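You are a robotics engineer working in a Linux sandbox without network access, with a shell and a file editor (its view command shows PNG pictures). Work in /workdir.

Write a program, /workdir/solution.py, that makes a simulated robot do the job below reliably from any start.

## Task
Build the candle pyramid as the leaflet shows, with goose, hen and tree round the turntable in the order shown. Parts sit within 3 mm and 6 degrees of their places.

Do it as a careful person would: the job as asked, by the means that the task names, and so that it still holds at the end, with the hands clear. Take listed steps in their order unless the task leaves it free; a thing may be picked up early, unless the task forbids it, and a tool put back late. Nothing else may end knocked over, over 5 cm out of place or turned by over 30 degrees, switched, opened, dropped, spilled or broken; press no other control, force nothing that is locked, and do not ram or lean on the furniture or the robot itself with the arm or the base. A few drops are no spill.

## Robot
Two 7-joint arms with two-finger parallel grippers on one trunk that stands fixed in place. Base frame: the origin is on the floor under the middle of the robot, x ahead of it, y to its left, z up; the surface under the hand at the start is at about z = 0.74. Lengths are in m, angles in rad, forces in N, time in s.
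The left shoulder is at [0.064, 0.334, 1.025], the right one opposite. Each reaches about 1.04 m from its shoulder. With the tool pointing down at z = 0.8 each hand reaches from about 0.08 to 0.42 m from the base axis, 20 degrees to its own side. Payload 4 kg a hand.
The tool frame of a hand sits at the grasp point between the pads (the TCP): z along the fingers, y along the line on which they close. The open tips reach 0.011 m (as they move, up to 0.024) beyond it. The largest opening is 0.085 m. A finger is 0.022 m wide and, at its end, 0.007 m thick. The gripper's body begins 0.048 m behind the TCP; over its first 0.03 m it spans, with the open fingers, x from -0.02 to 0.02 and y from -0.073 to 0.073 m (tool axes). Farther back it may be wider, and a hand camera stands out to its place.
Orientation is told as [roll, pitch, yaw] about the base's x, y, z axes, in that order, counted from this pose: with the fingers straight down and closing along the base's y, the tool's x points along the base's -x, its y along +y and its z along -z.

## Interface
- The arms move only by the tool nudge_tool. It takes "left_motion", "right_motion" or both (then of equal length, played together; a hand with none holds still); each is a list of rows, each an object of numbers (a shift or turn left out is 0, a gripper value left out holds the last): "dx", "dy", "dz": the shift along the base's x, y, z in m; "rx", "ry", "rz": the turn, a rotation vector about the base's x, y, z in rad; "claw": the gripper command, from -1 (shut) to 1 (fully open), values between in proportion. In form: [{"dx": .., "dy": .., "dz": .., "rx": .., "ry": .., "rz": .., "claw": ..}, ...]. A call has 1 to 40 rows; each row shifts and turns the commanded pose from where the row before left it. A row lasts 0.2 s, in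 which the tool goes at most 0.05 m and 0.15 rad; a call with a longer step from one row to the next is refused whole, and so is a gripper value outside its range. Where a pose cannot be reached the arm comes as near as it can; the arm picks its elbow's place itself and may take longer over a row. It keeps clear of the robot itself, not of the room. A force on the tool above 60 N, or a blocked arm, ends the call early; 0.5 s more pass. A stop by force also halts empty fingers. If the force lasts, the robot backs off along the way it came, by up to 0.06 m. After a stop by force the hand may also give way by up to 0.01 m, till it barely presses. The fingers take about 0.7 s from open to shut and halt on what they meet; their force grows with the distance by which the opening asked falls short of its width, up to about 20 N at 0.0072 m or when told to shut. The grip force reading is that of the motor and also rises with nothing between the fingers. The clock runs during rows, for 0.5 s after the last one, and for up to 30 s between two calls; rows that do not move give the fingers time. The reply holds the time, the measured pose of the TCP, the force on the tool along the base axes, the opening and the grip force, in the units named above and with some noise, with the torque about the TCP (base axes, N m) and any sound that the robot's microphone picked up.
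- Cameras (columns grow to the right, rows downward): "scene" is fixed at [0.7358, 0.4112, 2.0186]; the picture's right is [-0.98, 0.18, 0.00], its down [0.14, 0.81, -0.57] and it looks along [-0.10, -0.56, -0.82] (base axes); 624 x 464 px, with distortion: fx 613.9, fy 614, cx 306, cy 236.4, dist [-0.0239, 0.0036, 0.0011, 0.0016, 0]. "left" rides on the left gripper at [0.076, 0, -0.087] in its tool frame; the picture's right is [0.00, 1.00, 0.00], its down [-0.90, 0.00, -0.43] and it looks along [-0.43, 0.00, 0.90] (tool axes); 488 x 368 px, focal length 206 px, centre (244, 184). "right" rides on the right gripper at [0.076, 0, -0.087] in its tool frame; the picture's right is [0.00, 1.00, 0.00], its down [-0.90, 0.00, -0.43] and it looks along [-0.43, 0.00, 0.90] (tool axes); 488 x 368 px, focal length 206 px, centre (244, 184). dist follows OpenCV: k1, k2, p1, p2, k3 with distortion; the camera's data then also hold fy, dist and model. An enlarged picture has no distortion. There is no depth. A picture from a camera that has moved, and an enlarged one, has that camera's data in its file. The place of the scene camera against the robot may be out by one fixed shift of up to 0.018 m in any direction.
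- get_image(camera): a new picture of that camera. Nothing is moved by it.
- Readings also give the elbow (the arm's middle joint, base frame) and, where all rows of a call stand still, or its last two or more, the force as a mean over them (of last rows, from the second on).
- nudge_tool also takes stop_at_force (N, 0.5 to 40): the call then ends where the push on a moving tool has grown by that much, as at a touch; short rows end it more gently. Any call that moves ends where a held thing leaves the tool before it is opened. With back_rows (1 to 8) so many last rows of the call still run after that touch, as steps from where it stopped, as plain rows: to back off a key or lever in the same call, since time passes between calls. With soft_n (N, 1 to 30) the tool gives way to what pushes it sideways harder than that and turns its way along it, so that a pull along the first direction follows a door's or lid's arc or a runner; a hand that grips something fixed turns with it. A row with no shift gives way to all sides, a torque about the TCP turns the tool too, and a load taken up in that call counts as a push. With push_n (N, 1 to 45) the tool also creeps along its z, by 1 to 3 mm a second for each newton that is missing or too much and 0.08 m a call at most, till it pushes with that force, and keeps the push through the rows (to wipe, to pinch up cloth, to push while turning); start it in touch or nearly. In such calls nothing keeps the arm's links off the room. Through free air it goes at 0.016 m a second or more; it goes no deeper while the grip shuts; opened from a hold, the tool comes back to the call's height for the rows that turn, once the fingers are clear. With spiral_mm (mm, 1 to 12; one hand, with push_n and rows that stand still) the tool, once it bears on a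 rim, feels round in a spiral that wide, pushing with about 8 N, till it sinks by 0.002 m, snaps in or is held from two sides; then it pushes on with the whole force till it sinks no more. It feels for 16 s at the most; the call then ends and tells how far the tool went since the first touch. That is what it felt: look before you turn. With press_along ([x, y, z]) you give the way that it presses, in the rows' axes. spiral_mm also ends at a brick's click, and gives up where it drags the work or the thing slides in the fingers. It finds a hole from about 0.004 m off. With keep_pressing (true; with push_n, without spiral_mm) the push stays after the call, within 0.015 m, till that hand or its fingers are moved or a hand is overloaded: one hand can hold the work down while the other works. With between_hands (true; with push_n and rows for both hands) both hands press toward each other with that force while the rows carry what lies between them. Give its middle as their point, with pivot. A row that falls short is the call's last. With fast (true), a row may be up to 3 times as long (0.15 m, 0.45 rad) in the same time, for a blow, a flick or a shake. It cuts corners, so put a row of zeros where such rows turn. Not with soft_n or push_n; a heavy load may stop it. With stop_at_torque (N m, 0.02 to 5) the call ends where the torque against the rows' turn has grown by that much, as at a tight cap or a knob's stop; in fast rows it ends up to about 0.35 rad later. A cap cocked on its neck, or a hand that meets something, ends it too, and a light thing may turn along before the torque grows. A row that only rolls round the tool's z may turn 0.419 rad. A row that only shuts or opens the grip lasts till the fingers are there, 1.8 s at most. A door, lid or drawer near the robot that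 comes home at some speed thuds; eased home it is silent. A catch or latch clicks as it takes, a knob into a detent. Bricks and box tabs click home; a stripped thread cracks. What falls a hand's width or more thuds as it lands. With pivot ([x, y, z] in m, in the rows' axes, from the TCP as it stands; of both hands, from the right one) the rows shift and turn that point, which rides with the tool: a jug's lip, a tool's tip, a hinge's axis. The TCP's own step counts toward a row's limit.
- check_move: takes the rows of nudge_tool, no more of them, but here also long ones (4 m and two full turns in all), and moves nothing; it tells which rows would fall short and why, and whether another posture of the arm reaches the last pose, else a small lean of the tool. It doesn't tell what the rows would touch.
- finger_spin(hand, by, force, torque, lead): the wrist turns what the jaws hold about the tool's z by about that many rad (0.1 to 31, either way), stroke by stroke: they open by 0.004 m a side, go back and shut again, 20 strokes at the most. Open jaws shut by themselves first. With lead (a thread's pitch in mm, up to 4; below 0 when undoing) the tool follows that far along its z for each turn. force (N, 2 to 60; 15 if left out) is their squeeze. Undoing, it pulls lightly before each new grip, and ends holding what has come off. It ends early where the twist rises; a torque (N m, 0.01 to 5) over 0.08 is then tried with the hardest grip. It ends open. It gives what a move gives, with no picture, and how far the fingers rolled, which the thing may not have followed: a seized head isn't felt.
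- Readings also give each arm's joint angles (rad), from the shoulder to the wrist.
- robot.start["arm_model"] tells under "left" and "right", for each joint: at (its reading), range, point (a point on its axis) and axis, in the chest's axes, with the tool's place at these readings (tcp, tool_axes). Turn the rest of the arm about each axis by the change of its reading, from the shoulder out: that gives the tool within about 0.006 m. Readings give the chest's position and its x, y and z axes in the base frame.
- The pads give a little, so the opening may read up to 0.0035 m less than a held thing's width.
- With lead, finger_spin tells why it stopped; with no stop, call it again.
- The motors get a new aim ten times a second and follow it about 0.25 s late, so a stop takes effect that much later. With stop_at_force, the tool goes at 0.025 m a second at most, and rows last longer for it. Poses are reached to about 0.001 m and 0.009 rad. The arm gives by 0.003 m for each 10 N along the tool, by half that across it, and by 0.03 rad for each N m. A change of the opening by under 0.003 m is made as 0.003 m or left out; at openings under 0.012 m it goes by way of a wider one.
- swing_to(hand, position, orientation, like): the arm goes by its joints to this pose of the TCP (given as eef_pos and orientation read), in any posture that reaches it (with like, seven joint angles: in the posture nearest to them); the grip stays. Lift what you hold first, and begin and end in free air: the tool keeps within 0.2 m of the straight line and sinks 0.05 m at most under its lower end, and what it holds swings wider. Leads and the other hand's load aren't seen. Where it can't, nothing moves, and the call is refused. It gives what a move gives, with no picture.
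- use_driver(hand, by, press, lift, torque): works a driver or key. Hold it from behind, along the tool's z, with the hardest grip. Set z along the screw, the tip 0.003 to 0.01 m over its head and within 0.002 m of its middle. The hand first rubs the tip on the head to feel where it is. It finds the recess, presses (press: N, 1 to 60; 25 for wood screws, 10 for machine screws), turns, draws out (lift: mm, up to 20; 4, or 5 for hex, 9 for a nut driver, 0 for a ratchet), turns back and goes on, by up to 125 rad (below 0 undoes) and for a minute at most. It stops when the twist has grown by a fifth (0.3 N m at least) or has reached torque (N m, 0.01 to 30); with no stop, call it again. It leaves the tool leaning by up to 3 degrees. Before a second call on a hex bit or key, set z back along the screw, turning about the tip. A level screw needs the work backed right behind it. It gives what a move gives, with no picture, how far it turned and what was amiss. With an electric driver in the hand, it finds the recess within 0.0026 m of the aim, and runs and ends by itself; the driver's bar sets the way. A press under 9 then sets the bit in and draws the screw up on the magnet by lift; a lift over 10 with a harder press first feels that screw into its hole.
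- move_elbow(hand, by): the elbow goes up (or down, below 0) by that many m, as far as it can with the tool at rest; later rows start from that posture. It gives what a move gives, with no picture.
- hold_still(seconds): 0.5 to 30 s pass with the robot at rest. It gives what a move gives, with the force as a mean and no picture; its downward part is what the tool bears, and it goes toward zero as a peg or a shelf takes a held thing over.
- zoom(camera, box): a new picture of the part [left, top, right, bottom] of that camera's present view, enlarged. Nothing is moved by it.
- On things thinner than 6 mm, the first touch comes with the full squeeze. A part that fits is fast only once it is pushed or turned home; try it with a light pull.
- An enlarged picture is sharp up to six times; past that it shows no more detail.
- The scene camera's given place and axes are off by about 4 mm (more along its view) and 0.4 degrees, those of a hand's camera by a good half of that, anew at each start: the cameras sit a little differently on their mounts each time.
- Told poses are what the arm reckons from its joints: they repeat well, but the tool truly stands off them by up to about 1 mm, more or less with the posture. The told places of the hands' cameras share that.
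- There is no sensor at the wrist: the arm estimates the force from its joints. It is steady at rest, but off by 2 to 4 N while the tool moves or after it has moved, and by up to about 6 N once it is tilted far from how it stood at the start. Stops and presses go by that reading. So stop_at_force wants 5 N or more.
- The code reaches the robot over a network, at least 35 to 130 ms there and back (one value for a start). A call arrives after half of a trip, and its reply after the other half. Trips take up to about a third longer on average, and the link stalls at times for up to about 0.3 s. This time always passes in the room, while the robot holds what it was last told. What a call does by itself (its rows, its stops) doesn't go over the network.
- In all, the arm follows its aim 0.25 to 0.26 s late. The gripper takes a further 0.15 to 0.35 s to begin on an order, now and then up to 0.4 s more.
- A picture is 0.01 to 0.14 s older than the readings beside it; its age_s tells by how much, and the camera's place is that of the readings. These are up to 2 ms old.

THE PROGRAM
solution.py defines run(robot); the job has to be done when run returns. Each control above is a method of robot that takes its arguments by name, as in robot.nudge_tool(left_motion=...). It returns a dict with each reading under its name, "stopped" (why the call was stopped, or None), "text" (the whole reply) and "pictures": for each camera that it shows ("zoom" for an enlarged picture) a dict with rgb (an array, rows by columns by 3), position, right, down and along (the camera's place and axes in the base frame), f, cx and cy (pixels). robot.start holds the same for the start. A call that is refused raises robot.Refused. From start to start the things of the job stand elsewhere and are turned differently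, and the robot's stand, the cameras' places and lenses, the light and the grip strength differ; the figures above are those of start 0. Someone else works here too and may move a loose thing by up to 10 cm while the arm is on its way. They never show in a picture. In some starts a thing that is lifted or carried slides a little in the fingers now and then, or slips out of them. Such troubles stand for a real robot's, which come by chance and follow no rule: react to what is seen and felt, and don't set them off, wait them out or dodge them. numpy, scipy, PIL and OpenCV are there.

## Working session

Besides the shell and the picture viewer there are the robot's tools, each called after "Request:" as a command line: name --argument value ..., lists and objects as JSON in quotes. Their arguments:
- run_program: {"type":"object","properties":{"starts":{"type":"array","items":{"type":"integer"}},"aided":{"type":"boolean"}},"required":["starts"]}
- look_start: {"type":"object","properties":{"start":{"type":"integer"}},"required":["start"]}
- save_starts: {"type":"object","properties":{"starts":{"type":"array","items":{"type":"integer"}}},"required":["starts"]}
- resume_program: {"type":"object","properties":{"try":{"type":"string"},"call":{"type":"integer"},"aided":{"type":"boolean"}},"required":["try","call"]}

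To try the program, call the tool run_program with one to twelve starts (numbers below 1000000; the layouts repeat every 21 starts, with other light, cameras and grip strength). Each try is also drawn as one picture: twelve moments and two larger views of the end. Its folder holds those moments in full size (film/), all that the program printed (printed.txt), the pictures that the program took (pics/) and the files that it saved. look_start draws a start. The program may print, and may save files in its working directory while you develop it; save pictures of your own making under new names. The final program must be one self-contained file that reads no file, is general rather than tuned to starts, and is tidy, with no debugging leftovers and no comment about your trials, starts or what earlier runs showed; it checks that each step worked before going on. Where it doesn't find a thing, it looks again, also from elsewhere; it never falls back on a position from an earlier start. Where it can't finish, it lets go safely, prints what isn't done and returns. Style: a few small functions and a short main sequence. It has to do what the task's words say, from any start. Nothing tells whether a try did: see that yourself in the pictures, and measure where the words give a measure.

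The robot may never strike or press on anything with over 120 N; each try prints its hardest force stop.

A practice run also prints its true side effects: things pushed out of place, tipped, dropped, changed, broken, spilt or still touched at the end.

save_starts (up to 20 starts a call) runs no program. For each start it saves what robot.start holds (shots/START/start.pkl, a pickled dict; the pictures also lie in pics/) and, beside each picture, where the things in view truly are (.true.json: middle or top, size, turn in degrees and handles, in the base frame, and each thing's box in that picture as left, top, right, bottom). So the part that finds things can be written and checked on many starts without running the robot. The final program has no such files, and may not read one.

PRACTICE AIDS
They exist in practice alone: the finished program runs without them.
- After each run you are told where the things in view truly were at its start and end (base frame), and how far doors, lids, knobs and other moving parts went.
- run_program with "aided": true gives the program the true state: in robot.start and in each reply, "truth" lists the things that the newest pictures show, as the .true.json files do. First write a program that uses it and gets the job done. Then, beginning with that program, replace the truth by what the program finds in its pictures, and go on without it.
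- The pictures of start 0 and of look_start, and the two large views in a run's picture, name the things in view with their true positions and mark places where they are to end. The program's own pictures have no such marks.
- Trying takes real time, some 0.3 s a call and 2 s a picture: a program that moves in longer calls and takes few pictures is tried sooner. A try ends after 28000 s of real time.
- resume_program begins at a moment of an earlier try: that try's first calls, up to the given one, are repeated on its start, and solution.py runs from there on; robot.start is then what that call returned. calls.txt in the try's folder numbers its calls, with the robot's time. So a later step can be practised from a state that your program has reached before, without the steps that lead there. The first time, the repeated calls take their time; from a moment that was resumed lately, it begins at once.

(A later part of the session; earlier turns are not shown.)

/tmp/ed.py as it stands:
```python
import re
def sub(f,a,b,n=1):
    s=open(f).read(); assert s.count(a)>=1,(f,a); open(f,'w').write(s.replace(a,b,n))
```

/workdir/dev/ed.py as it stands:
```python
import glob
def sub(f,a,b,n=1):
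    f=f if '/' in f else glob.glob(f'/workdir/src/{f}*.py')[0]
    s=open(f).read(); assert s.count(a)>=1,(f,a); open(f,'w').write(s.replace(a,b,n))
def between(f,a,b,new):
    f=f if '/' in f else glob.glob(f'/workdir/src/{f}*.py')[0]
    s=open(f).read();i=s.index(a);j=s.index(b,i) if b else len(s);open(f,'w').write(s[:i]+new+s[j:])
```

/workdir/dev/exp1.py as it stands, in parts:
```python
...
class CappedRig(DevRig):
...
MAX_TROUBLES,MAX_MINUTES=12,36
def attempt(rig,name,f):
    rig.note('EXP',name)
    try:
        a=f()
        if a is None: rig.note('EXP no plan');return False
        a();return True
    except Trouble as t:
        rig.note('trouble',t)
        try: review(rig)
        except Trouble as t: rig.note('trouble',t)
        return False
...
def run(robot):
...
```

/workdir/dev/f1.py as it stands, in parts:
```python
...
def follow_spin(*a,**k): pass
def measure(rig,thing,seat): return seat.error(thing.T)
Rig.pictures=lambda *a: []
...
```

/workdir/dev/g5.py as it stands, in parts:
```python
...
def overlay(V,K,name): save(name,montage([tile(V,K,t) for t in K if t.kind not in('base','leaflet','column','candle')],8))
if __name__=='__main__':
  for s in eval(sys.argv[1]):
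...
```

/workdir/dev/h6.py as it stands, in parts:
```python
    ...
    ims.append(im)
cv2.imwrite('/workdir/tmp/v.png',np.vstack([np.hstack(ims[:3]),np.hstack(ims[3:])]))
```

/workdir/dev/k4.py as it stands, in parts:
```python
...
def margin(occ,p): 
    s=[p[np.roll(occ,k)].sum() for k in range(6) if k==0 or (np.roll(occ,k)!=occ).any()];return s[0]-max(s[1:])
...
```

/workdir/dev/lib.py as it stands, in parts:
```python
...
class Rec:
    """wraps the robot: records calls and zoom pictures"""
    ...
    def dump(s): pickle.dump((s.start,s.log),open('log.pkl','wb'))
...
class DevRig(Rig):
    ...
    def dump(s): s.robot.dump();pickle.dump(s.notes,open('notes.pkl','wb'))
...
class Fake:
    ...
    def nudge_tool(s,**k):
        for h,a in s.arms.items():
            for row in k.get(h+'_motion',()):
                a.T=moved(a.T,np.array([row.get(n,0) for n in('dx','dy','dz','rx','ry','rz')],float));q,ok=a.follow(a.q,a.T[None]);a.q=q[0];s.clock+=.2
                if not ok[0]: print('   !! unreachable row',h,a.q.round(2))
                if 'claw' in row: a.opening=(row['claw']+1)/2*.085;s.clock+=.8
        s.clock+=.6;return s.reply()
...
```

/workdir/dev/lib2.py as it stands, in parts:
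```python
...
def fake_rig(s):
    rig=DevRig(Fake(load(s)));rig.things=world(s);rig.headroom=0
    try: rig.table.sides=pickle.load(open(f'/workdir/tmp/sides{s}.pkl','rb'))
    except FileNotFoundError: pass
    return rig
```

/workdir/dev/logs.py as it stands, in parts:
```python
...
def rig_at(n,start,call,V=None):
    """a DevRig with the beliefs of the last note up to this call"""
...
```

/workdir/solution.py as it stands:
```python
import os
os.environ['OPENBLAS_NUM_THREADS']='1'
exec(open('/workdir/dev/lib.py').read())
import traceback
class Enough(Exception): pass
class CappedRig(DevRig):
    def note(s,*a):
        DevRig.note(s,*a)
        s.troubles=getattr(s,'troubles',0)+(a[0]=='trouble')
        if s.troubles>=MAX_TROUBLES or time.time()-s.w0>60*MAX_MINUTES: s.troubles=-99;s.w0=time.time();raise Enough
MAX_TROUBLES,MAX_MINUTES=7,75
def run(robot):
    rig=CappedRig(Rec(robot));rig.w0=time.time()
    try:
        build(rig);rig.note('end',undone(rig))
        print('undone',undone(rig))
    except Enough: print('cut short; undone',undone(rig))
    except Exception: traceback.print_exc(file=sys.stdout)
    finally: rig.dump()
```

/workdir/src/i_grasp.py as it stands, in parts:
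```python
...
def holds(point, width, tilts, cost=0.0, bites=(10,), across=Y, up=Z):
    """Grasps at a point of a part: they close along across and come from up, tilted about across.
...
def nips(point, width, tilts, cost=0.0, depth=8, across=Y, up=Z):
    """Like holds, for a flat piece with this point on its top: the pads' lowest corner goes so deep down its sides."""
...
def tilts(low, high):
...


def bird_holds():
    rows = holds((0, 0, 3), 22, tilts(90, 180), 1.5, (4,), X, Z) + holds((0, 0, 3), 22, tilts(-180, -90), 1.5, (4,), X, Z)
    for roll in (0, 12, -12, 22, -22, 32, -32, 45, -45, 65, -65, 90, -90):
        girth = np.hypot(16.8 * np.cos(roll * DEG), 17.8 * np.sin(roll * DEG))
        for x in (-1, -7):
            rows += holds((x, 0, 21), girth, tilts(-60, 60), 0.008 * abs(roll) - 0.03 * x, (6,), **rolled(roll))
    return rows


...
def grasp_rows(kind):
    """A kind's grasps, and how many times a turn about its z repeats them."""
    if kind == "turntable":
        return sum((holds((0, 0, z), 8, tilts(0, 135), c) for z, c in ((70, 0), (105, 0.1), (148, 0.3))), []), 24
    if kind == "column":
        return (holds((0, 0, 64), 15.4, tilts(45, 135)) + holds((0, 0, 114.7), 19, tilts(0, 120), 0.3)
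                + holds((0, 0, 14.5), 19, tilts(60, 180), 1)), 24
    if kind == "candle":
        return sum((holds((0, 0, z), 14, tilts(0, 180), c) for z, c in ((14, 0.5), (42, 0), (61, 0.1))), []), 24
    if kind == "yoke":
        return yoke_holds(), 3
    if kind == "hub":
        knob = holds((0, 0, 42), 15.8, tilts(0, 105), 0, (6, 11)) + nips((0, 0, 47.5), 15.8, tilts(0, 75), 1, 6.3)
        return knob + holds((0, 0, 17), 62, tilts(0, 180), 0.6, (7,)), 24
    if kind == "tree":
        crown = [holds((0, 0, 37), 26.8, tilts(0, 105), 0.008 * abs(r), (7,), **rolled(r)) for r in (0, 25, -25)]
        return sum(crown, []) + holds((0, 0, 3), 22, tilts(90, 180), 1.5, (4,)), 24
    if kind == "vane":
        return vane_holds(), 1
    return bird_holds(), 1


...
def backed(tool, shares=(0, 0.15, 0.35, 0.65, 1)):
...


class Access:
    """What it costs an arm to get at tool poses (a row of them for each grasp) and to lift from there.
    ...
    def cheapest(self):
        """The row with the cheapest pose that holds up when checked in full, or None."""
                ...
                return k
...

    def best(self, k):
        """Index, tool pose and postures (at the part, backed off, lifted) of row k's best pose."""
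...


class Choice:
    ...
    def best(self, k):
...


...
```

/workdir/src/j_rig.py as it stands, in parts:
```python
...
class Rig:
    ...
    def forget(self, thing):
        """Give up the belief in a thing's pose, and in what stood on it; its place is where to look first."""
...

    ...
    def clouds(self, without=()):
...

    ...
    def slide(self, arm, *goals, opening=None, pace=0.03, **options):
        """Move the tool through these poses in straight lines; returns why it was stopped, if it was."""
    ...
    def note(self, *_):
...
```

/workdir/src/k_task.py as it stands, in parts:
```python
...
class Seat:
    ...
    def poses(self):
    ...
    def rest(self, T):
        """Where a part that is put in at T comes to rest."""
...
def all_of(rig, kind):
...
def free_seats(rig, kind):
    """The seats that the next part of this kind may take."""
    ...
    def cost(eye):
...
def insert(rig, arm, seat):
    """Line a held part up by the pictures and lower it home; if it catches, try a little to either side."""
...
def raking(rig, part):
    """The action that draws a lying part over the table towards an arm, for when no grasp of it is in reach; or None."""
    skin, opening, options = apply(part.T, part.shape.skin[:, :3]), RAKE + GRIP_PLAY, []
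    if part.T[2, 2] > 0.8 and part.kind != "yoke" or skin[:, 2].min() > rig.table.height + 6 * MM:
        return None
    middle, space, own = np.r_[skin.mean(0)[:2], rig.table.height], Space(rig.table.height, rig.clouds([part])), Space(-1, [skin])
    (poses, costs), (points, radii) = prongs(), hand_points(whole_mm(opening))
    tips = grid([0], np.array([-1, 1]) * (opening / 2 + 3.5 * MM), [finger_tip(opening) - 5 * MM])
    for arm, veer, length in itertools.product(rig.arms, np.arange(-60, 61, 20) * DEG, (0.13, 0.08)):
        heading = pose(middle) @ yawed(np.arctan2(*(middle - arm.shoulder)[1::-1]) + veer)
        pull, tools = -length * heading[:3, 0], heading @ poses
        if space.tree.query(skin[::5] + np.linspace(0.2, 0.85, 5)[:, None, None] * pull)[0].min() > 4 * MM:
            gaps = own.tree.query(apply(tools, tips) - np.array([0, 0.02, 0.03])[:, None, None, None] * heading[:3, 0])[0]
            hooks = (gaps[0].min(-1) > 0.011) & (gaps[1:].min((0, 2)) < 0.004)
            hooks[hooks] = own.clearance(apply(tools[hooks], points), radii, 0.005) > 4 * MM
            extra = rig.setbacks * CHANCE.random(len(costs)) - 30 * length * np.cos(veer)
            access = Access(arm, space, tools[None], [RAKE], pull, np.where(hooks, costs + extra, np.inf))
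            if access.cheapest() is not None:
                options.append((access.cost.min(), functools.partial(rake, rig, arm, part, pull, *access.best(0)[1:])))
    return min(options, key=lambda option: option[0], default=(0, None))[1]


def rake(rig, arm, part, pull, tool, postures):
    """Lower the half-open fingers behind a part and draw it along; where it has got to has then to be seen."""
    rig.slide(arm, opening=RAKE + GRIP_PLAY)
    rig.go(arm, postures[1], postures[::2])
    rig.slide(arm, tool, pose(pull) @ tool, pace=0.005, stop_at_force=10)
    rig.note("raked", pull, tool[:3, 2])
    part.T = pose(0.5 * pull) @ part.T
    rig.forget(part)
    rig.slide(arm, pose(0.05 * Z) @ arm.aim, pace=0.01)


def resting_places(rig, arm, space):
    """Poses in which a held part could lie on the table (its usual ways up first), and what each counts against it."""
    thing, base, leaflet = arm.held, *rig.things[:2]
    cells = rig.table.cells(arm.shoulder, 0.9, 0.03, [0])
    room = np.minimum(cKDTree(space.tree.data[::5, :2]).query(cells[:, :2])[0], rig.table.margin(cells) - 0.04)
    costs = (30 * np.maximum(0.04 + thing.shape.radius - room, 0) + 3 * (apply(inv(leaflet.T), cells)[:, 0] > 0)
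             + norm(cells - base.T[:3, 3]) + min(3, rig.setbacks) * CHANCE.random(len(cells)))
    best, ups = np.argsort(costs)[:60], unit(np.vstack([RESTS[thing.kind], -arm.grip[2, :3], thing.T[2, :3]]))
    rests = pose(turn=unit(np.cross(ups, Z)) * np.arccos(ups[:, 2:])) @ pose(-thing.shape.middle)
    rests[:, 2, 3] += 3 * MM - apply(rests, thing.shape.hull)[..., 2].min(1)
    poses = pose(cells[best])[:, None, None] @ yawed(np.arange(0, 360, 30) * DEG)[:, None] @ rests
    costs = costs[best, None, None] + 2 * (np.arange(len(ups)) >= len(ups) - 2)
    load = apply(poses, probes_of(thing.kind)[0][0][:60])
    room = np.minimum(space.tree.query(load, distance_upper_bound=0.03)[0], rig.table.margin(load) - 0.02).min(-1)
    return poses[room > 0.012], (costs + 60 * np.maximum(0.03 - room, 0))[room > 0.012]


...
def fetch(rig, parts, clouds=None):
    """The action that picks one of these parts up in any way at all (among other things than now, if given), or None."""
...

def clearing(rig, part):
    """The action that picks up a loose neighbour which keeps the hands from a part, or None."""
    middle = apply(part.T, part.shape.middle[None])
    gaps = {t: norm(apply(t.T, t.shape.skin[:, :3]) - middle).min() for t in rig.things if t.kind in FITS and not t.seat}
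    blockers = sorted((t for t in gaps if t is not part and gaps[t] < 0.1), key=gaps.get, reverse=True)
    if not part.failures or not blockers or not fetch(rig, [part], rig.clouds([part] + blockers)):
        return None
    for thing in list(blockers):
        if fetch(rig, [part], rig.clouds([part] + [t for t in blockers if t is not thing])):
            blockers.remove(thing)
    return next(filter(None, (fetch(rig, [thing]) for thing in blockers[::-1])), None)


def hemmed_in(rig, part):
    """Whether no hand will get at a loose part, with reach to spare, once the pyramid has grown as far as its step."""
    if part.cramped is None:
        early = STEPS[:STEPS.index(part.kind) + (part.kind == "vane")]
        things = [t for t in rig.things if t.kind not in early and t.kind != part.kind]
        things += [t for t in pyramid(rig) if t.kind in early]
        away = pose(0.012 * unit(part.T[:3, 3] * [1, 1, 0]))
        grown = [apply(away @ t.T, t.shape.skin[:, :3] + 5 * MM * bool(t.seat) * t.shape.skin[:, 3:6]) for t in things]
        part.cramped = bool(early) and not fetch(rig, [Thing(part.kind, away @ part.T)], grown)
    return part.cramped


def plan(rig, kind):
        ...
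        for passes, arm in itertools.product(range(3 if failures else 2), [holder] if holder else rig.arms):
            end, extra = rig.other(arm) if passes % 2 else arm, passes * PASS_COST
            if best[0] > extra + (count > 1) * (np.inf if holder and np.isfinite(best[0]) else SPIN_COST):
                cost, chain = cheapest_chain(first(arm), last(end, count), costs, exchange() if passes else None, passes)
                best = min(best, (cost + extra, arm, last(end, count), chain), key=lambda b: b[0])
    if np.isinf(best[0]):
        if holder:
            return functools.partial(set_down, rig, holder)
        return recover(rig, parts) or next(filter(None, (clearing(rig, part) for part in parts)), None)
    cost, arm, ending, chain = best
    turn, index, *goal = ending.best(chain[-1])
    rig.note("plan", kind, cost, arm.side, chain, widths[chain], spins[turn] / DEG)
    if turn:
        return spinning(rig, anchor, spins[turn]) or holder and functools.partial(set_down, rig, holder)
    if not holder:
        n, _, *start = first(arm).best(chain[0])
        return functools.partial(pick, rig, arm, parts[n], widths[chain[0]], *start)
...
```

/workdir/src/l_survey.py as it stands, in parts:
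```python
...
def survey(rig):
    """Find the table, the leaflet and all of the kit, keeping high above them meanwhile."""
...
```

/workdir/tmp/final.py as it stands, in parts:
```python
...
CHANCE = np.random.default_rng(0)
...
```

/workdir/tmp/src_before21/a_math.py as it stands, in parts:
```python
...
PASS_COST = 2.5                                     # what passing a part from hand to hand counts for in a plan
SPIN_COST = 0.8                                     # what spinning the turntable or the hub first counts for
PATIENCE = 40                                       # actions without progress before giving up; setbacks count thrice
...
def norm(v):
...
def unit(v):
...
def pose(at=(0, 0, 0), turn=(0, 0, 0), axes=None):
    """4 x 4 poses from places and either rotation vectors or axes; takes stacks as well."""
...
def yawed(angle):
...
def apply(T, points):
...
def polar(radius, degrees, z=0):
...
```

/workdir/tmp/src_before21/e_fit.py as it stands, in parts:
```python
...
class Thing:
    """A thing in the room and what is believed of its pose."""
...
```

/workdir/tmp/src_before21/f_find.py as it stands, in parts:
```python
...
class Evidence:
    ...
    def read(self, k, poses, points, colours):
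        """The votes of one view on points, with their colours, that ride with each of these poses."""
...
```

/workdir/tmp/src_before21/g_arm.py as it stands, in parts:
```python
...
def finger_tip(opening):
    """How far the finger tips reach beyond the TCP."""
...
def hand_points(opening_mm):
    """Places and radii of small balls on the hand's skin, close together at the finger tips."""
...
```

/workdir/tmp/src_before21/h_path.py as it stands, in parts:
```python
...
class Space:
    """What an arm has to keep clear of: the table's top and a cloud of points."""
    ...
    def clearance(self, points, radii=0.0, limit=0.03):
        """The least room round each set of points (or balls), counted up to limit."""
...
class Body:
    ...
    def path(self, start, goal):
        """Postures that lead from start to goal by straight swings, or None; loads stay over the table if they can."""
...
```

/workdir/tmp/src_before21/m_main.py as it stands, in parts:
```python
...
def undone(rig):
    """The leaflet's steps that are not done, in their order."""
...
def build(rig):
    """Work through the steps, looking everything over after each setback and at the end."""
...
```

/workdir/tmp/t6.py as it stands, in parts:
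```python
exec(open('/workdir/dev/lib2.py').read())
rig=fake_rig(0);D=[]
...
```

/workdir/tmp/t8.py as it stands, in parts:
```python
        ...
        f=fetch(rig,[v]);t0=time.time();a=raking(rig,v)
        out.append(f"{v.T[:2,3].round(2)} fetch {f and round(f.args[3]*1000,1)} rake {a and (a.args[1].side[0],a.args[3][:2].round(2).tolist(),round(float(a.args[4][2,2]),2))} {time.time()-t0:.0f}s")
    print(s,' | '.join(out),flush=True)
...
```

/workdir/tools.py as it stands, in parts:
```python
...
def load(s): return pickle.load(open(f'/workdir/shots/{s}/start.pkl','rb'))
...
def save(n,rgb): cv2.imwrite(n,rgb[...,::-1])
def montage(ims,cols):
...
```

```bash
cd /workdir && export OPENBLAS_NUM_THREADS=1; cat dev/lib2.py | cut -c1-250; grep -n "^RAKE\|^GRIP_PLAY\|^SHUT" src/a_math.py; cat > dev/k6.py <<'E'
"""random drops on base / holders: is there a way?  python3 dev/k6.py layouts kinds n"""
exec(open('/workdir/dev/lib2.py').read())
def staged(s,kind):
    rig=fake_rig(s);rig.note=lambda *a:0
    for k in STEPS[:STEPS.index(kind)]+(kind,)*(kind in('column','candle','vane')):
        for t in all_of(rig,k)[:2 if k==kind else 9]:
            st=free_seats(rig,k)[0];t.T=st.rest(st.poses()[0]);t.seat=st
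    part=[t for t in all_of(rig,kind) if not t.seat][-1];return rig,part
def dropped(rig,part,where,R):
    h=all_of(rig,where)[0];top={'base':.030,'turntable':.022,'stand':.0137,'rack':.0117}[where]
    ext={'base':(.1,.1),'turntable':(.04,.04),'stand':(.05,.075),'rack':(.04,.15)}[where]
    tree=cKDTree(np.vstack([c[c[:,2]>h.T[2,3]+top+.001] for c in rig.clouds([part])]));sk=part.shape.skin[::3,:3]
    for _ in range(3000):
        xy=R.uniform(-1,1,2)*ext
        if where in('base','turntable') and norm(xy)>ext[0]: continue
        ups=[u for u in unit(RESTS[part.kind]) if u[2]<.99 or part.kind in('hub','yoke')];up=ups[R.integers(len(ups))]
        T=yawed(R.uniform(0,6.3))@pose(turn=unit(np.cross(up,Z)+1e-9)*np.arccos(up[2]))@pose(-part.shape.middle)
        T[2,3]+=top-apply(T,part.shape.hull)[:,2].min();T=h.T@pose(np.r_[xy+[.02*(where=='rack'),0],0])@T
        if tree.query(apply(T,sk))[0].min()>.0015: part.T=T;return True
if __name__=='__main__':
  R=np.random.default_rng(1);fails=[]
  for kind,where in eval(sys.argv[2]):
    out='';t0=time.time()
    for s in eval(sys.argv[1]):
        rig,part=staged(s,kind);part.failures=1
        for _ in range(int(sys.argv[3])):
            if not dropped(rig,part,where,R): out+='-';continue
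            r='f' if fetch(rig,[part]) else 'c' if clearing(rig,part) else 's' if 'shoving' in globals() and shoving(rig,part) else 'X'
            out+=r
            if r in 'Xs': fails.append((s,kind,where,part.T,r))
        out+=' '
    print(kind,where,out,f'{time.time()-t0:.0f}s',flush=True)
  pickle.dump(fails,open(sys.argv[4],'wb'))
E
timeout 560 python3 dev/k6.py "[1,2,5,9]" "[(k,w) for k in('hen','goose','tree') for w in('base','turntable','stand','rack')]" 6 tmp/fa.pkl > tmp/o1.txt & timeout 560 python3 dev/k6.py "[1,2,5,9]" "[('column','base'),('column','stand'),('candle','base'),('candle','stand'),('hub','base'),('hub','stand'),('hub','rack'),('vane','base'),('vane','stand'),('vane','rack')]" 5 tmp/fb.pkl; wait; cat tmp/o1.txt
```

```text
exec(open('/workdir/dev/lib.py').read())
def world(s):
    if s==2: return world2()
    return [Thing(*t) for t in pickle.load(open(f'/workdir/tmp/world{s}.pkl','rb'))]
def fake_rig(s):
    rig=DevRig(Fake(load(s)));rig.things=world(s);rig.headroom=0
    try: rig.table.sides=pickle.load(open(f'/workdir/tmp/sides{s}.pkl','rb'))
    except FileNotFoundError: pass
    return rig
25:GRIP_PLAY = 10 * MM                                 # how much wider than a part the fingers come at it
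28:RAKE = 0.036                                        # how far apart the fingers are as they draw a part nearer
29:SHUT = 1.2 * MM                                     # fingers that close further than this hold nothing
column base XfXfX fXXXf fXXfX XXXXX  5s
column stand ffXff ffXff Xffff fXXXX  6s
candle base XXXXX XXXXX XXXXX XXXXX  3s
candle stand XXfXX XXXXX XXXXX XXXXX  3s
hub base Xffff fXfff fffff XXfff  5s
hub stand fffff fffff fffff fffff  5s
hub rack fffff fcfff fffff fccff  20s
vane base XfffX XffXf Xffff ffXXX  5s
vane stand fffff fffff ffffX fffff  5s
vane rack fffff fffff fffff ffcff  7s
hen base fffXff XffXff fffffX fXXfff  7s
hen turntable XXffff XfXfff XXXffX fXXXfX  5s
hen stand XcXcXc Xccccc ccccXc Xccccc  31s
hen rack XXXfff cfXXff cffXff XXffXf  12s
goose base ffffff ffffXX ffXfff Xfffff  9s
goose turntable fffXff ffffff ffffff ffXfff  6s
goose stand fcccfc ffXcfc ccccfX fXcccc  29s
goose rack ffXfXf cffXfc fffXff fXfffX  9s
tree base fXfXff fXfXff ffffff fffXff  6s
tree turntable fXffff XfffXf fXXfXX XXffff  6s
tree stand fXXXXc XccXcX cXXcXX ccXXcc  22s
tree rack XfXfXf XXXfXX XfffXf XffXfX  9s
```

```bash
cd /workdir && export OPENBLAS_NUM_THREADS=1; python3 - <<'E'
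import sys;sys.path.insert(0,'dev')
from ed import *
sub('dev/k6.py',"    h=all_of(rig,where)[0];top={","    h=all_of(rig,where)[0] if where!='table' else Thing('base',pose(np.r_[rig.things[0].T[:2,3]*.9,rig.table.height]));top={'table':0,")
sub('dev/k6.py',"    ext={","    ext={'table':(.25,.35),")
sub('dev/k6.py',"        if tree.query(","        if where=='table' and (rig.table.margin(T[None,:3,3])[0]<.06 or min(norm((T-t.T)[:2,3])-r for t in rig.things for k,r in(('base',.12),('leaflet',.1)) if t.kind==k)<0 or apply(inv(rig.things[1].T),T[None,:3,3])[0,0]>0 and rig.things[1].kind=='leaflet'): continue\n        if tree.query(")
E
timeout 560 python3 dev/k6.py "[1,5,9,12]" "[(k,'table') for k in('hen','goose','tree','column')]" 6 tmp/fa.pkl > tmp/o1.txt & timeout 560 python3 dev/k6.py "[1,5,9,12]" "[(k,'table') for k in('candle','hub','vane','yoke','turntable')]" 6 tmp/fb.pkl; wait; cat tmp/o1.txt
```

```text
candle table XXXXXX XXXXXX XXXXXX XXXXXX  4s
hub table ffffff ffffff ffffff ffXfff  5s
vane table fffffc ffffff cfffff XfXfXf  16s
yoke table ffffff ffffff ffffff ffffff  14s
turntable table ffffff fcffff ffffff ffffff  8s
hen table Xfffff ffffff Xfffff fffXfX  6s
goose table ffcfcf ffXfff fffcff ffffff  18s
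tree table cfcffc ffffcf fccXcf ffffff  11s
column table XXXXXX XXXXXX XXXXXX XXXXXX  5s
```

```bash
cd /workdir && export OPENBLAS_NUM_THREADS=1; python3 - <<'E'
import sys;sys.path.insert(0,'dev')
from ed import *
between('i_grasp','''    if kind == "column":''','''    if kind == "yoke":''','''    if kind == "column":
        return (holds((0, 0, 64), 15.4, tilts(45, 135)) + holds((0, 0, 114.7), 19, tilts(0, 120), 0.3)
                + holds((0, 0, 14.5), 19, tilts(60, 180), 1) + lying_holds({14.5: 19, 64: 15.4, 114.7: 19}, 6)), 24
    if kind == "candle":
        standing = [holds((0, 0, z), 14, tilts(0, 180), c) for z, c in ((14, 0.5), (42, 0), (61, 0.1))]
        return sum(standing, []) + lying_holds(dict.fromkeys((9, 23, 37, 51, 63), 14), 4.1), 24
''')
sub('i_grasp','''def bird_holds():''','''def lying_holds(widths, past):
    """Grasps of a round part that lies on its side, at these places along it; the pads go so far past its axis."""
    return [row for z, width in widths.items()
            for row in nips((width / 2, 0, z), width, tilts(-60, 60), 1.5, width / 2 + past, up=X)]


def bird_holds():''')
E
timeout 560 python3 dev/k6.py "[1,5,9,12]" "[('column',k) for k in('table','base','stand')]" 8 tmp/fa.pkl > tmp/o1.txt & timeout 560 python3 dev/k6.py "[1,5,9,12]" "[('candle',k) for k in('table','base','stand')]" 8 tmp/fb.pkl; wait; cat tmp/o1.txt
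```

```text
candle table ffffcffX fffXffff fffcffff XXfcXfff  38s
candle base XfXXXXXX XXXXfXXX XXXXfXfX ffXfXXXX  12s
candle stand ffffXfXf Xfffffff XfffffXf ffffffff  20s
column table ffffXfff fffXffff ffffffff fffffXff  24s
column base fffffXff fXffXffX ffffffff ffffffXf  10s
column stand fffXfXfc fcffffff cfffcfff ffcffXff  21s
```

```bash
cd /workdir && export OPENBLAS_NUM_THREADS=1; python3 - <<'E'
import sys;sys.path.insert(0,'dev')
from ed import *
sub('k_task','functools.partial(rake, rig, arm, part, pull, *access.best(0)[1:])','functools.partial(push, rig, arm, part, opening, pull, access)')
between('k_task','def rake(rig','def resting_places(','''def pokes(skin, way, count=400):
    """Random poses of the shut hand from which its tip, moved along a way, strikes these points of a part squarely."""
    own, turns = Space(-1, [skin]), Rotation.random(4 * count, CHANCE).as_matrix()
    turns = turns[turns[:, 2, 2] < -0.15][:count]
    tips = CHANCE.choice(skin, len(turns)) - np.outer(CHANCE.uniform(0.01, 0.03, len(turns)), way)
    tools = pose(tips, axes=turns) @ pose((3 * MM - finger_tip(0)) * Z)
    points, radii = (v[hand_points(0)[0][:, 2] > -0.03] for v in hand_points(0))
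    return tools[own.clearance(apply(backed(tools[:, None], (0, 0.2, 0.5)), points), radii, 0.004).min(1) > 2.5 * MM]


def shoving(rig, part, clouds=None):
    """The action that shoves a part out of a tight spot (among other things than now, if given), or None."""
    skin, space = apply(part.T, part.shape.skin[:, :3]), Space(rig.table.height, clouds or rig.clouds([part]))
    middle, upper, options = skin.mean(0), skin[skin[:, 2] > skin[:, 2].min() + 4 * MM][::4], []
    outlines = cKDTree(space.tree.data[::5, :2])
    for way in polar(1, np.arange(0, 360, 24) + 24 * CHANCE.random()):
        tools = pokes(skin, way)
        tips = tools[:, :3, 3] + finger_tip(0) * tools[:, :3, 2]
        costs = 40 * abs(np.cross(tips - middle, way)[:, 2]) + 60 * (tips - middle)[:, 2]
        for arm, length in itertools.product(rig.arms, (0.045, 0.075)):
            shifts = np.outer(np.arange(0.005, length - 0.01, 0.005), way)
            jams = (space.tree.query(upper + shifts[:, None], distance_upper_bound=2 * MM)[0] < 1).sum(1) > 2
            room = np.minimum(outlines.query((upper + shifts[-1])[:, :2])[0], 0.03).mean()
            extra = 4 * jams.mean() - 100 * room - 20 * length + CHANCE.random()
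            if rig.table.margin(upper + 2 * shifts[-1]).min() > 0.04:
                access = Access(arm, space, tools[None], [-GRIP_PLAY], length * way, costs + extra)
                if access.cheapest() is not None:
                    options.append((access.cost.min(), functools.partial(push, rig, arm, part, 0, length * way, access)))
    return min(options, key=lambda option: option[0], default=(0, None))[1]


def push(rig, arm, part, opening, shift, access):
    """Lower the fingers behind a part, move it along and go back; where it has got to has then to be seen."""
    _, tool, postures = access.best(0)
    rig.slide(arm, opening=opening)
    rig.go(arm, postures[1], postures[::2])
    if not rig.slide(arm, tool, pace=0.005, stop_at_force=8):
        rig.slide(arm, pose(shift) @ tool, pace=0.005, stop_at_force=8)
        rig.slide(arm, tool, pace=0.01)
    rig.note("pushed", part, shift, tool[:3, 2])
    part.T = pose(0.5 * shift) @ part.T
    rig.forget(part)
    rig.slide(arm, *backed(tool, [1]), pace=0.01)


''')
between('k_task','def clearing(','def hemmed_in(','''def freeing(rig, part):
    """The action that frees a part which no hand gets at: shoving it, or first picking up a neighbour; or None."""
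    middle = apply(part.T, part.shape.middle[None])
    gaps = {t: norm(apply(t.T, t.shape.skin[:, :3]) - middle).min() for t in rig.things if t.kind in FITS and not t.seat}
    blockers = sorted((t for t in gaps if t is not part and gaps[t] < 0.1), key=gaps.get, reverse=True)

    def way_without(things):
        clouds = rig.clouds([part] + things)
        return fetch(rig, [part], clouds) or shoving(rig, part, clouds)

    if (action := way_without([])) or not blockers or not way_without(blockers):
        return action
    for thing in blockers[:-1]:
        if way_without([t for t in blockers if t is not thing]):
            blockers.remove(thing)
    return next(filter(None, (fetch(rig, [thing]) for thing in blockers[::-1])), None)


''')
sub('k_task','(clearing(rig, part) for part in parts)','(freeing(rig, part) for part in parts if part.failures)')
sub('dev/k6.py',"'c' if clearing(rig,part) else 's' if 'shoving' in globals() and shoving(rig,part) else 'X'","{'push':'s','pick':'c'}[a.func.__name__] if (a:=freeing(rig,part)) else 'X'")
E
grep -n "^def backed" -A2 src/i_grasp.py
cat > dev/k5.py <<'E'
exec(open('/workdir/dev/logs.py').read())
rig=rig_at(21,30,187);hen=all_of(rig,'hen')[0];hen.failures=1;rig.note=lambda *a:0
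for _ in range(3):
    t0=time.time();a=freeing(rig,hen);print(a and (a.func.__name__,a.args[2].kind,a.args[2].T[:3,3],a.args[4] if a.func.__name__=='push' else ''),time.time()-t0)
E
timeout 300 python3 dev/k5.py
```

```text
149:def backed(tool, shares=(0, 0.15, 0.35, 0.65, 1)):
150-    return tool @ pose(np.outer(shares, -STAND_OFF * Z))
151-
('pick', 'column', array([ 0.7449, -0.1421,  0.7546]), '') 36.51743268966675
('pick', 'column', array([ 0.7449, -0.1421,  0.7546]), '') 33.34009528160095
('pick', 'column', array([ 0.7449, -0.1421,  0.7546]), '') 36.93427085876465
```

```bash
cd /workdir && export OPENBLAS_NUM_THREADS=1; cat > dev/k7.py <<'E'
exec(open('/workdir/dev/logs.py').read())
import cProfile,pstats
rig=rig_at(21,30,187);hen=all_of(rig,'hen')[0];hen.failures=1;rig.note=lambda *a:0
cl=rig.clouds([hen]+all_of(rig,'column'))
cProfile.run('print(shoving(rig,hen,cl) is not None)','tmp/prof');pstats.Stats('tmp/prof').sort_stats('cumtime').print_stats(9)
E
timeout 100 python3 dev/k7.py | tail -16 | cut -c1-130;  timeout 460 python3 dev/k6.py "[1,5,9]" "[('candle','base'),('vane','base'),('column','base')]" 6 tmp/fa.pkl > tmp/o1.txt & timeout 460 python3 dev/k6.py "[1,5,9]" "[('hen','turntable'),('tree','turntable'),('hen','base'),('hen','rack'),('tree','rack')]" 6 tmp/fb.pkl; wait; cat tmp/o1.txt
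```

```text
   Ordered by: cumulative time
   List reduced from 236 to 9 due to restriction <9>

   ncalls  tottime  percall  cumtime  percall filename:lineno(function)
        1    0.000    0.000    5.071    5.071 {built-in method builtins.exec}
        1    0.000    0.000    5.071    5.071 <string>:1(<module>)
        1    0.057    0.057    5.071    5.071 /workdir/src/k_task.py:427(shoving)
      240    3.941    0.016    3.986    0.017 /workdir/src/h_path.py:14(clearance)
       15    0.013    0.001    2.513    0.168 /workdir/src/k_task.py:417(pokes)
       50    0.002    0.000    2.246    0.045 /workdir/src/i_grasp.py:196(cheapest)
      199    0.011    0.000    2.239    0.011 /workdir/src/i_grasp.py:175(settle)
      235    0.003    0.000    0.309    0.001 /workdir/src/i_grasp.py:171(postures)
      235    0.064    0.000    0.304    0.001 /workdir/src/g_arm.py:119(postures)


hen turntable fssfsf fffffs ffssff  83s
tree turntable fssffs ssfffs fsfsff  76s
hen base fssffs fsfsfs sfffff  40s
hen rack sssscc ssfffs ssfsss  100s
tree rack sffffs ffsfss sfsssf  71s
candle base Xfffff XsXfXX XffXsX  40s
vane base ffffsf ffffXf fssffs  38s
column base sfffsf fXffsf ffffff  21s
```

```bash
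cd /workdir && export OPENBLAS_NUM_THREADS=1; cat > dev/k8.py <<'E'
__name__='x';exec(open('/workdir/dev/k6.py').read())
F=pickle.load(open('tmp/fa.pkl','rb'))[:14]+pickle.load(open('tmp/fb.pkl','rb'))[::5][:6];ims=[]
for s,kind,where,T,r in F:
    rig,part=staged(s,kind);part.T=T;c=all_of(rig,where)[0].T[:3,3] if where!='rack' else T[:3,3];im=np.full((300,300,3),255,np.uint8)
    def dots(P,col,zmax=.815):
        P=P[P[:,2]<zmax];P=P[np.argsort(P[:,2])]
        for p in P:
            g=float(np.clip((p[2]-.74)/.075,0,1));cv2.circle(im,(int(150-(p[1]-c[1])*1000),int(150-(p[0]-c[0])*1000)),1,col or (int(230-200*g),)*3,-1)
    dots(np.vstack(rig.clouds([part])),None);dots(apply(T,part.shape.skin[:,:3]),(255,0,0))
    a=shoving(rig,part) if r=='s' else None
    if a:
        _,tool,_=a.args[5].best(0);P=apply(tool,hand_points(0)[0]);dots(P,(0,160,0),.83);tip=apply(tool,finger_tip(0)*Z[None])[0]
        f=lambda p:(int(150-(p[1]-c[1])*1000),int(150-(p[0]-c[0])*1000));cv2.arrowedLine(im,f(tip),f(tip+a.args[4]),(0,0,255),2)
    cv2.putText(im,f'{s} {kind} {r}',(3,14),0,.5,(0,0,0),1);ims.append(im)
save('tmp/v.png',montage(ims,5))
E
timeout 400 python3 dev/k8.py
```

```text
(no output)
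```

View /workdir/tmp/v.png

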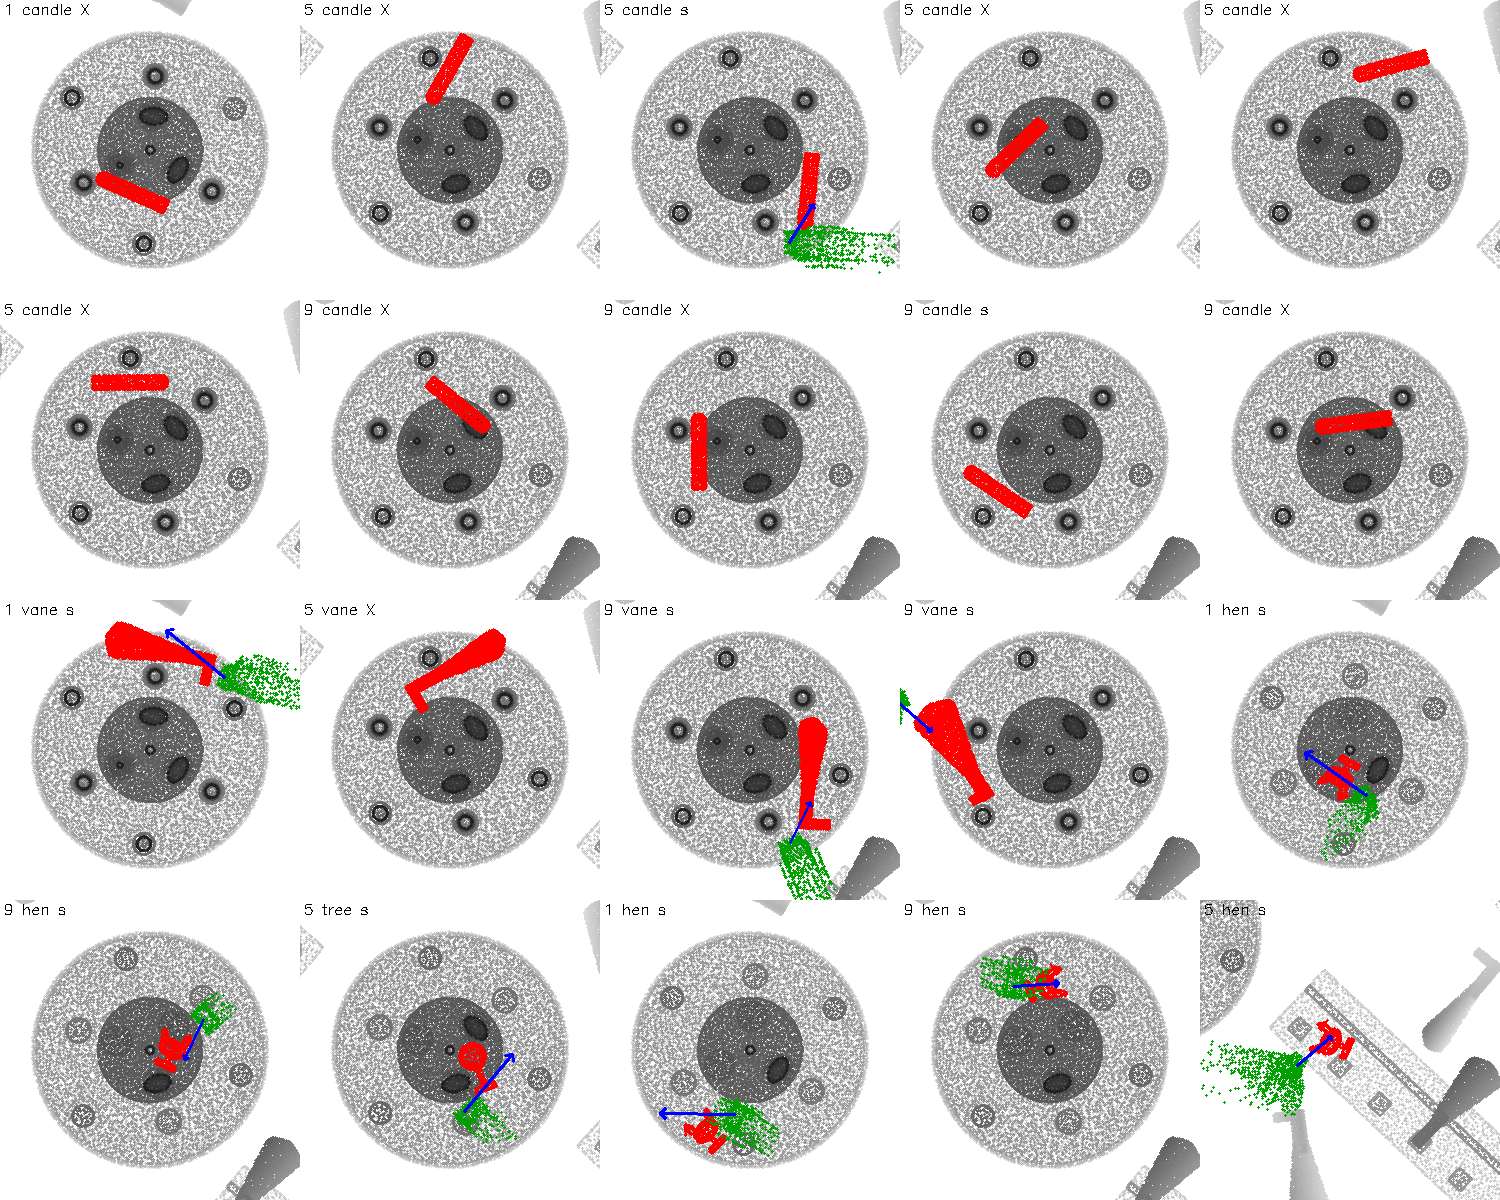

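```bash
cd /workdir && export OPENBLAS_NUM_THREADS=1; python3 - <<'E'
import sys;sys.path.insert(0,'dev')
from ed import *
between('k_task','''    outlines = cKDTree(space''','''        tools = pokes(''','''    outlines, offsets = cKDTree(space.tree.data[::5, :2]), (middle - space.tree.data) * [1, 1, 0]
    outward = unit(offsets[np.argsort(norm(offsets))[:8000]].mean(0))
    for way in polar(1, np.arange(0, 360, 24) + 24 * CHANCE.random()):
''')
sub('k_task',"extra = 4 * jams.mean() - 100 * room - 20 * length + CHANCE.random()","extra = 6 * jams.mean() - 100 * room - 40 * length * (way @ outward + 0.3) + CHANCE.random()")
sub('k_task',"def pokes(skin, way, count=400):","def pokes(skin, way, count=300):")
s=open('dev/exp1.py').read()
i=s.index('def attempt');s=s[:i].replace('12,36','22,70')+'''
def drop(rig,arm,shift):
    rig.note('EXP drop',arm.held);rig.slide(arm,pose(shift)@arm.aim,pace=.01,stop_at_force=8)
    rig.robot.nudge_tool(**{arm.side+'_motion':[{'claw':.3},{},{}]});rig.slide(arm,pose(.02*Z)@arm.aim);rig.slide(arm,opening=0)
def inject(table):
    global insert,lift
    real_insert,real_lift=insert,lift
    def ins(rig,arm,seat):
        if (d:=table.pop(('hover',arm.held.kind),None)) is not None:
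            out=unit((arm.held.T-rig.things[0].T)[:3,3]*[1,1,0]+1e-6*X);drop(rig,arm,d[0]*out+d[1]*np.cross(Z,out)+.01*Z)
        real_insert(rig,arm,seat)
    def lif(rig,arm):
        real_lift(rig,arm)
        if (d:=table.pop(('lift',arm.held.kind),None)) is not None: drop(rig,arm,np.array(d))
    insert,lift=ins,lif
def run(robot):
    rig=CappedRig(Rec(robot));rig.w0=time.time()
    try:
        survey(rig);b=rig.things[0].T[:2,3]
        if norm(b-[.629,-.416])<.01: inject({('lift','candle'):(0,0,.03),('hover','column'):(0,.022)})
        elif norm(b-[.704,.107])<.01: inject({('hover','tree'):(-.012,.012),('hover','candle'):(-.004,.024),('hover','vane'):(.02,0)})
        else: inject({('lift','column'):(0,0,.03),('hover','hen'):(0,.016),('lift','vane'):(0,.02,.03)})
        build(rig);rig.note('end',undone(rig))
        print('undone',undone(rig))
    except Enough: print('cut short; undone',undone(rig))
    except Exception: traceback.print_exc(file=sys.stdout)
    finally: rig.dump()
'''
open('dev/exp2.py','w').write(s)
E
python3 dev/build.py; timeout 250 python3 dev/f1.py "[1]" | cut -c1-400 & timeout 400 python3 dev/k8.py; wait; cp dev/exp2.py solution.py
```

```text
2674 lines; longest 130
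Traceback (most recent call last):
  File "/workdir/dev/f1.py", line 36, in <module>
    action()
    ~~~~~~^^
  File "/workdir/src/k_task.py", line 338, in put
    measure(rig, thing, seat, afresh=True)
    ~~~~~~~^^^^^^^^^^^^^^^^^^^^^^^^^^^^^^^
TypeError: measure() got an unexpected keyword argument 'afresh'
```

View /workdir/tmp/v.png

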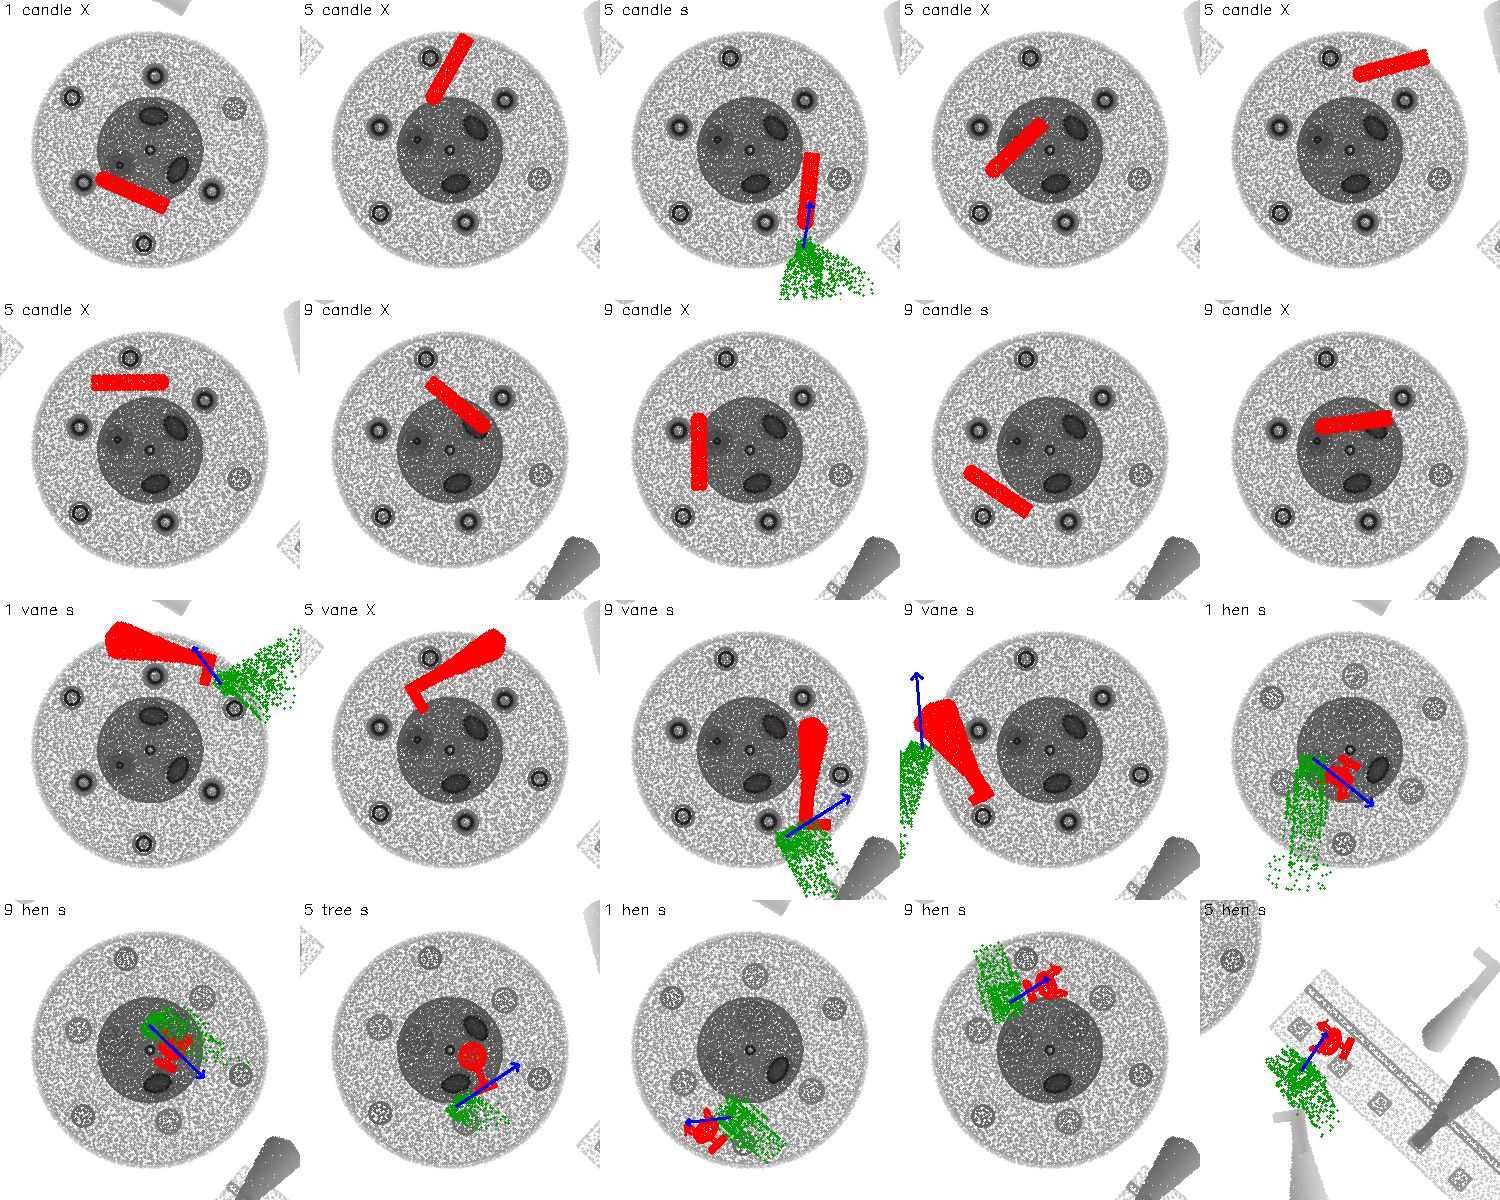

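```bash
cd /workdir && export OPENBLAS_NUM_THREADS=1; sed -i 's/^def measure(rig,thing,seat): /def follow_rotor(*a): pass\ndef measure(rig,thing,seat,afresh=0): /' dev/f1.py; timeout 250 python3 dev/f1.py "[1]" | cut -c1-400 & timeout 250 python3 dev/f1.py "[9]" | cut -c1-400; wait
```

```text
9 cpu 125 sim 692 hemmed [] 20s vane:handr(4.5) vane:spinr(6.8,65d) vane:handr(4.5)
1 cpu 129 sim 653 hemmed [] 19s hen:spinr(2.7,74d) hen:putr(0.6,0s+14) vane:putl(0.2,0s+9) vane:putl(0.3,0s+10) vane:spinr(1.6,-55d) vane:handr(4.6) vane:picka(102.6,w10) vane:handr(4.2)
```

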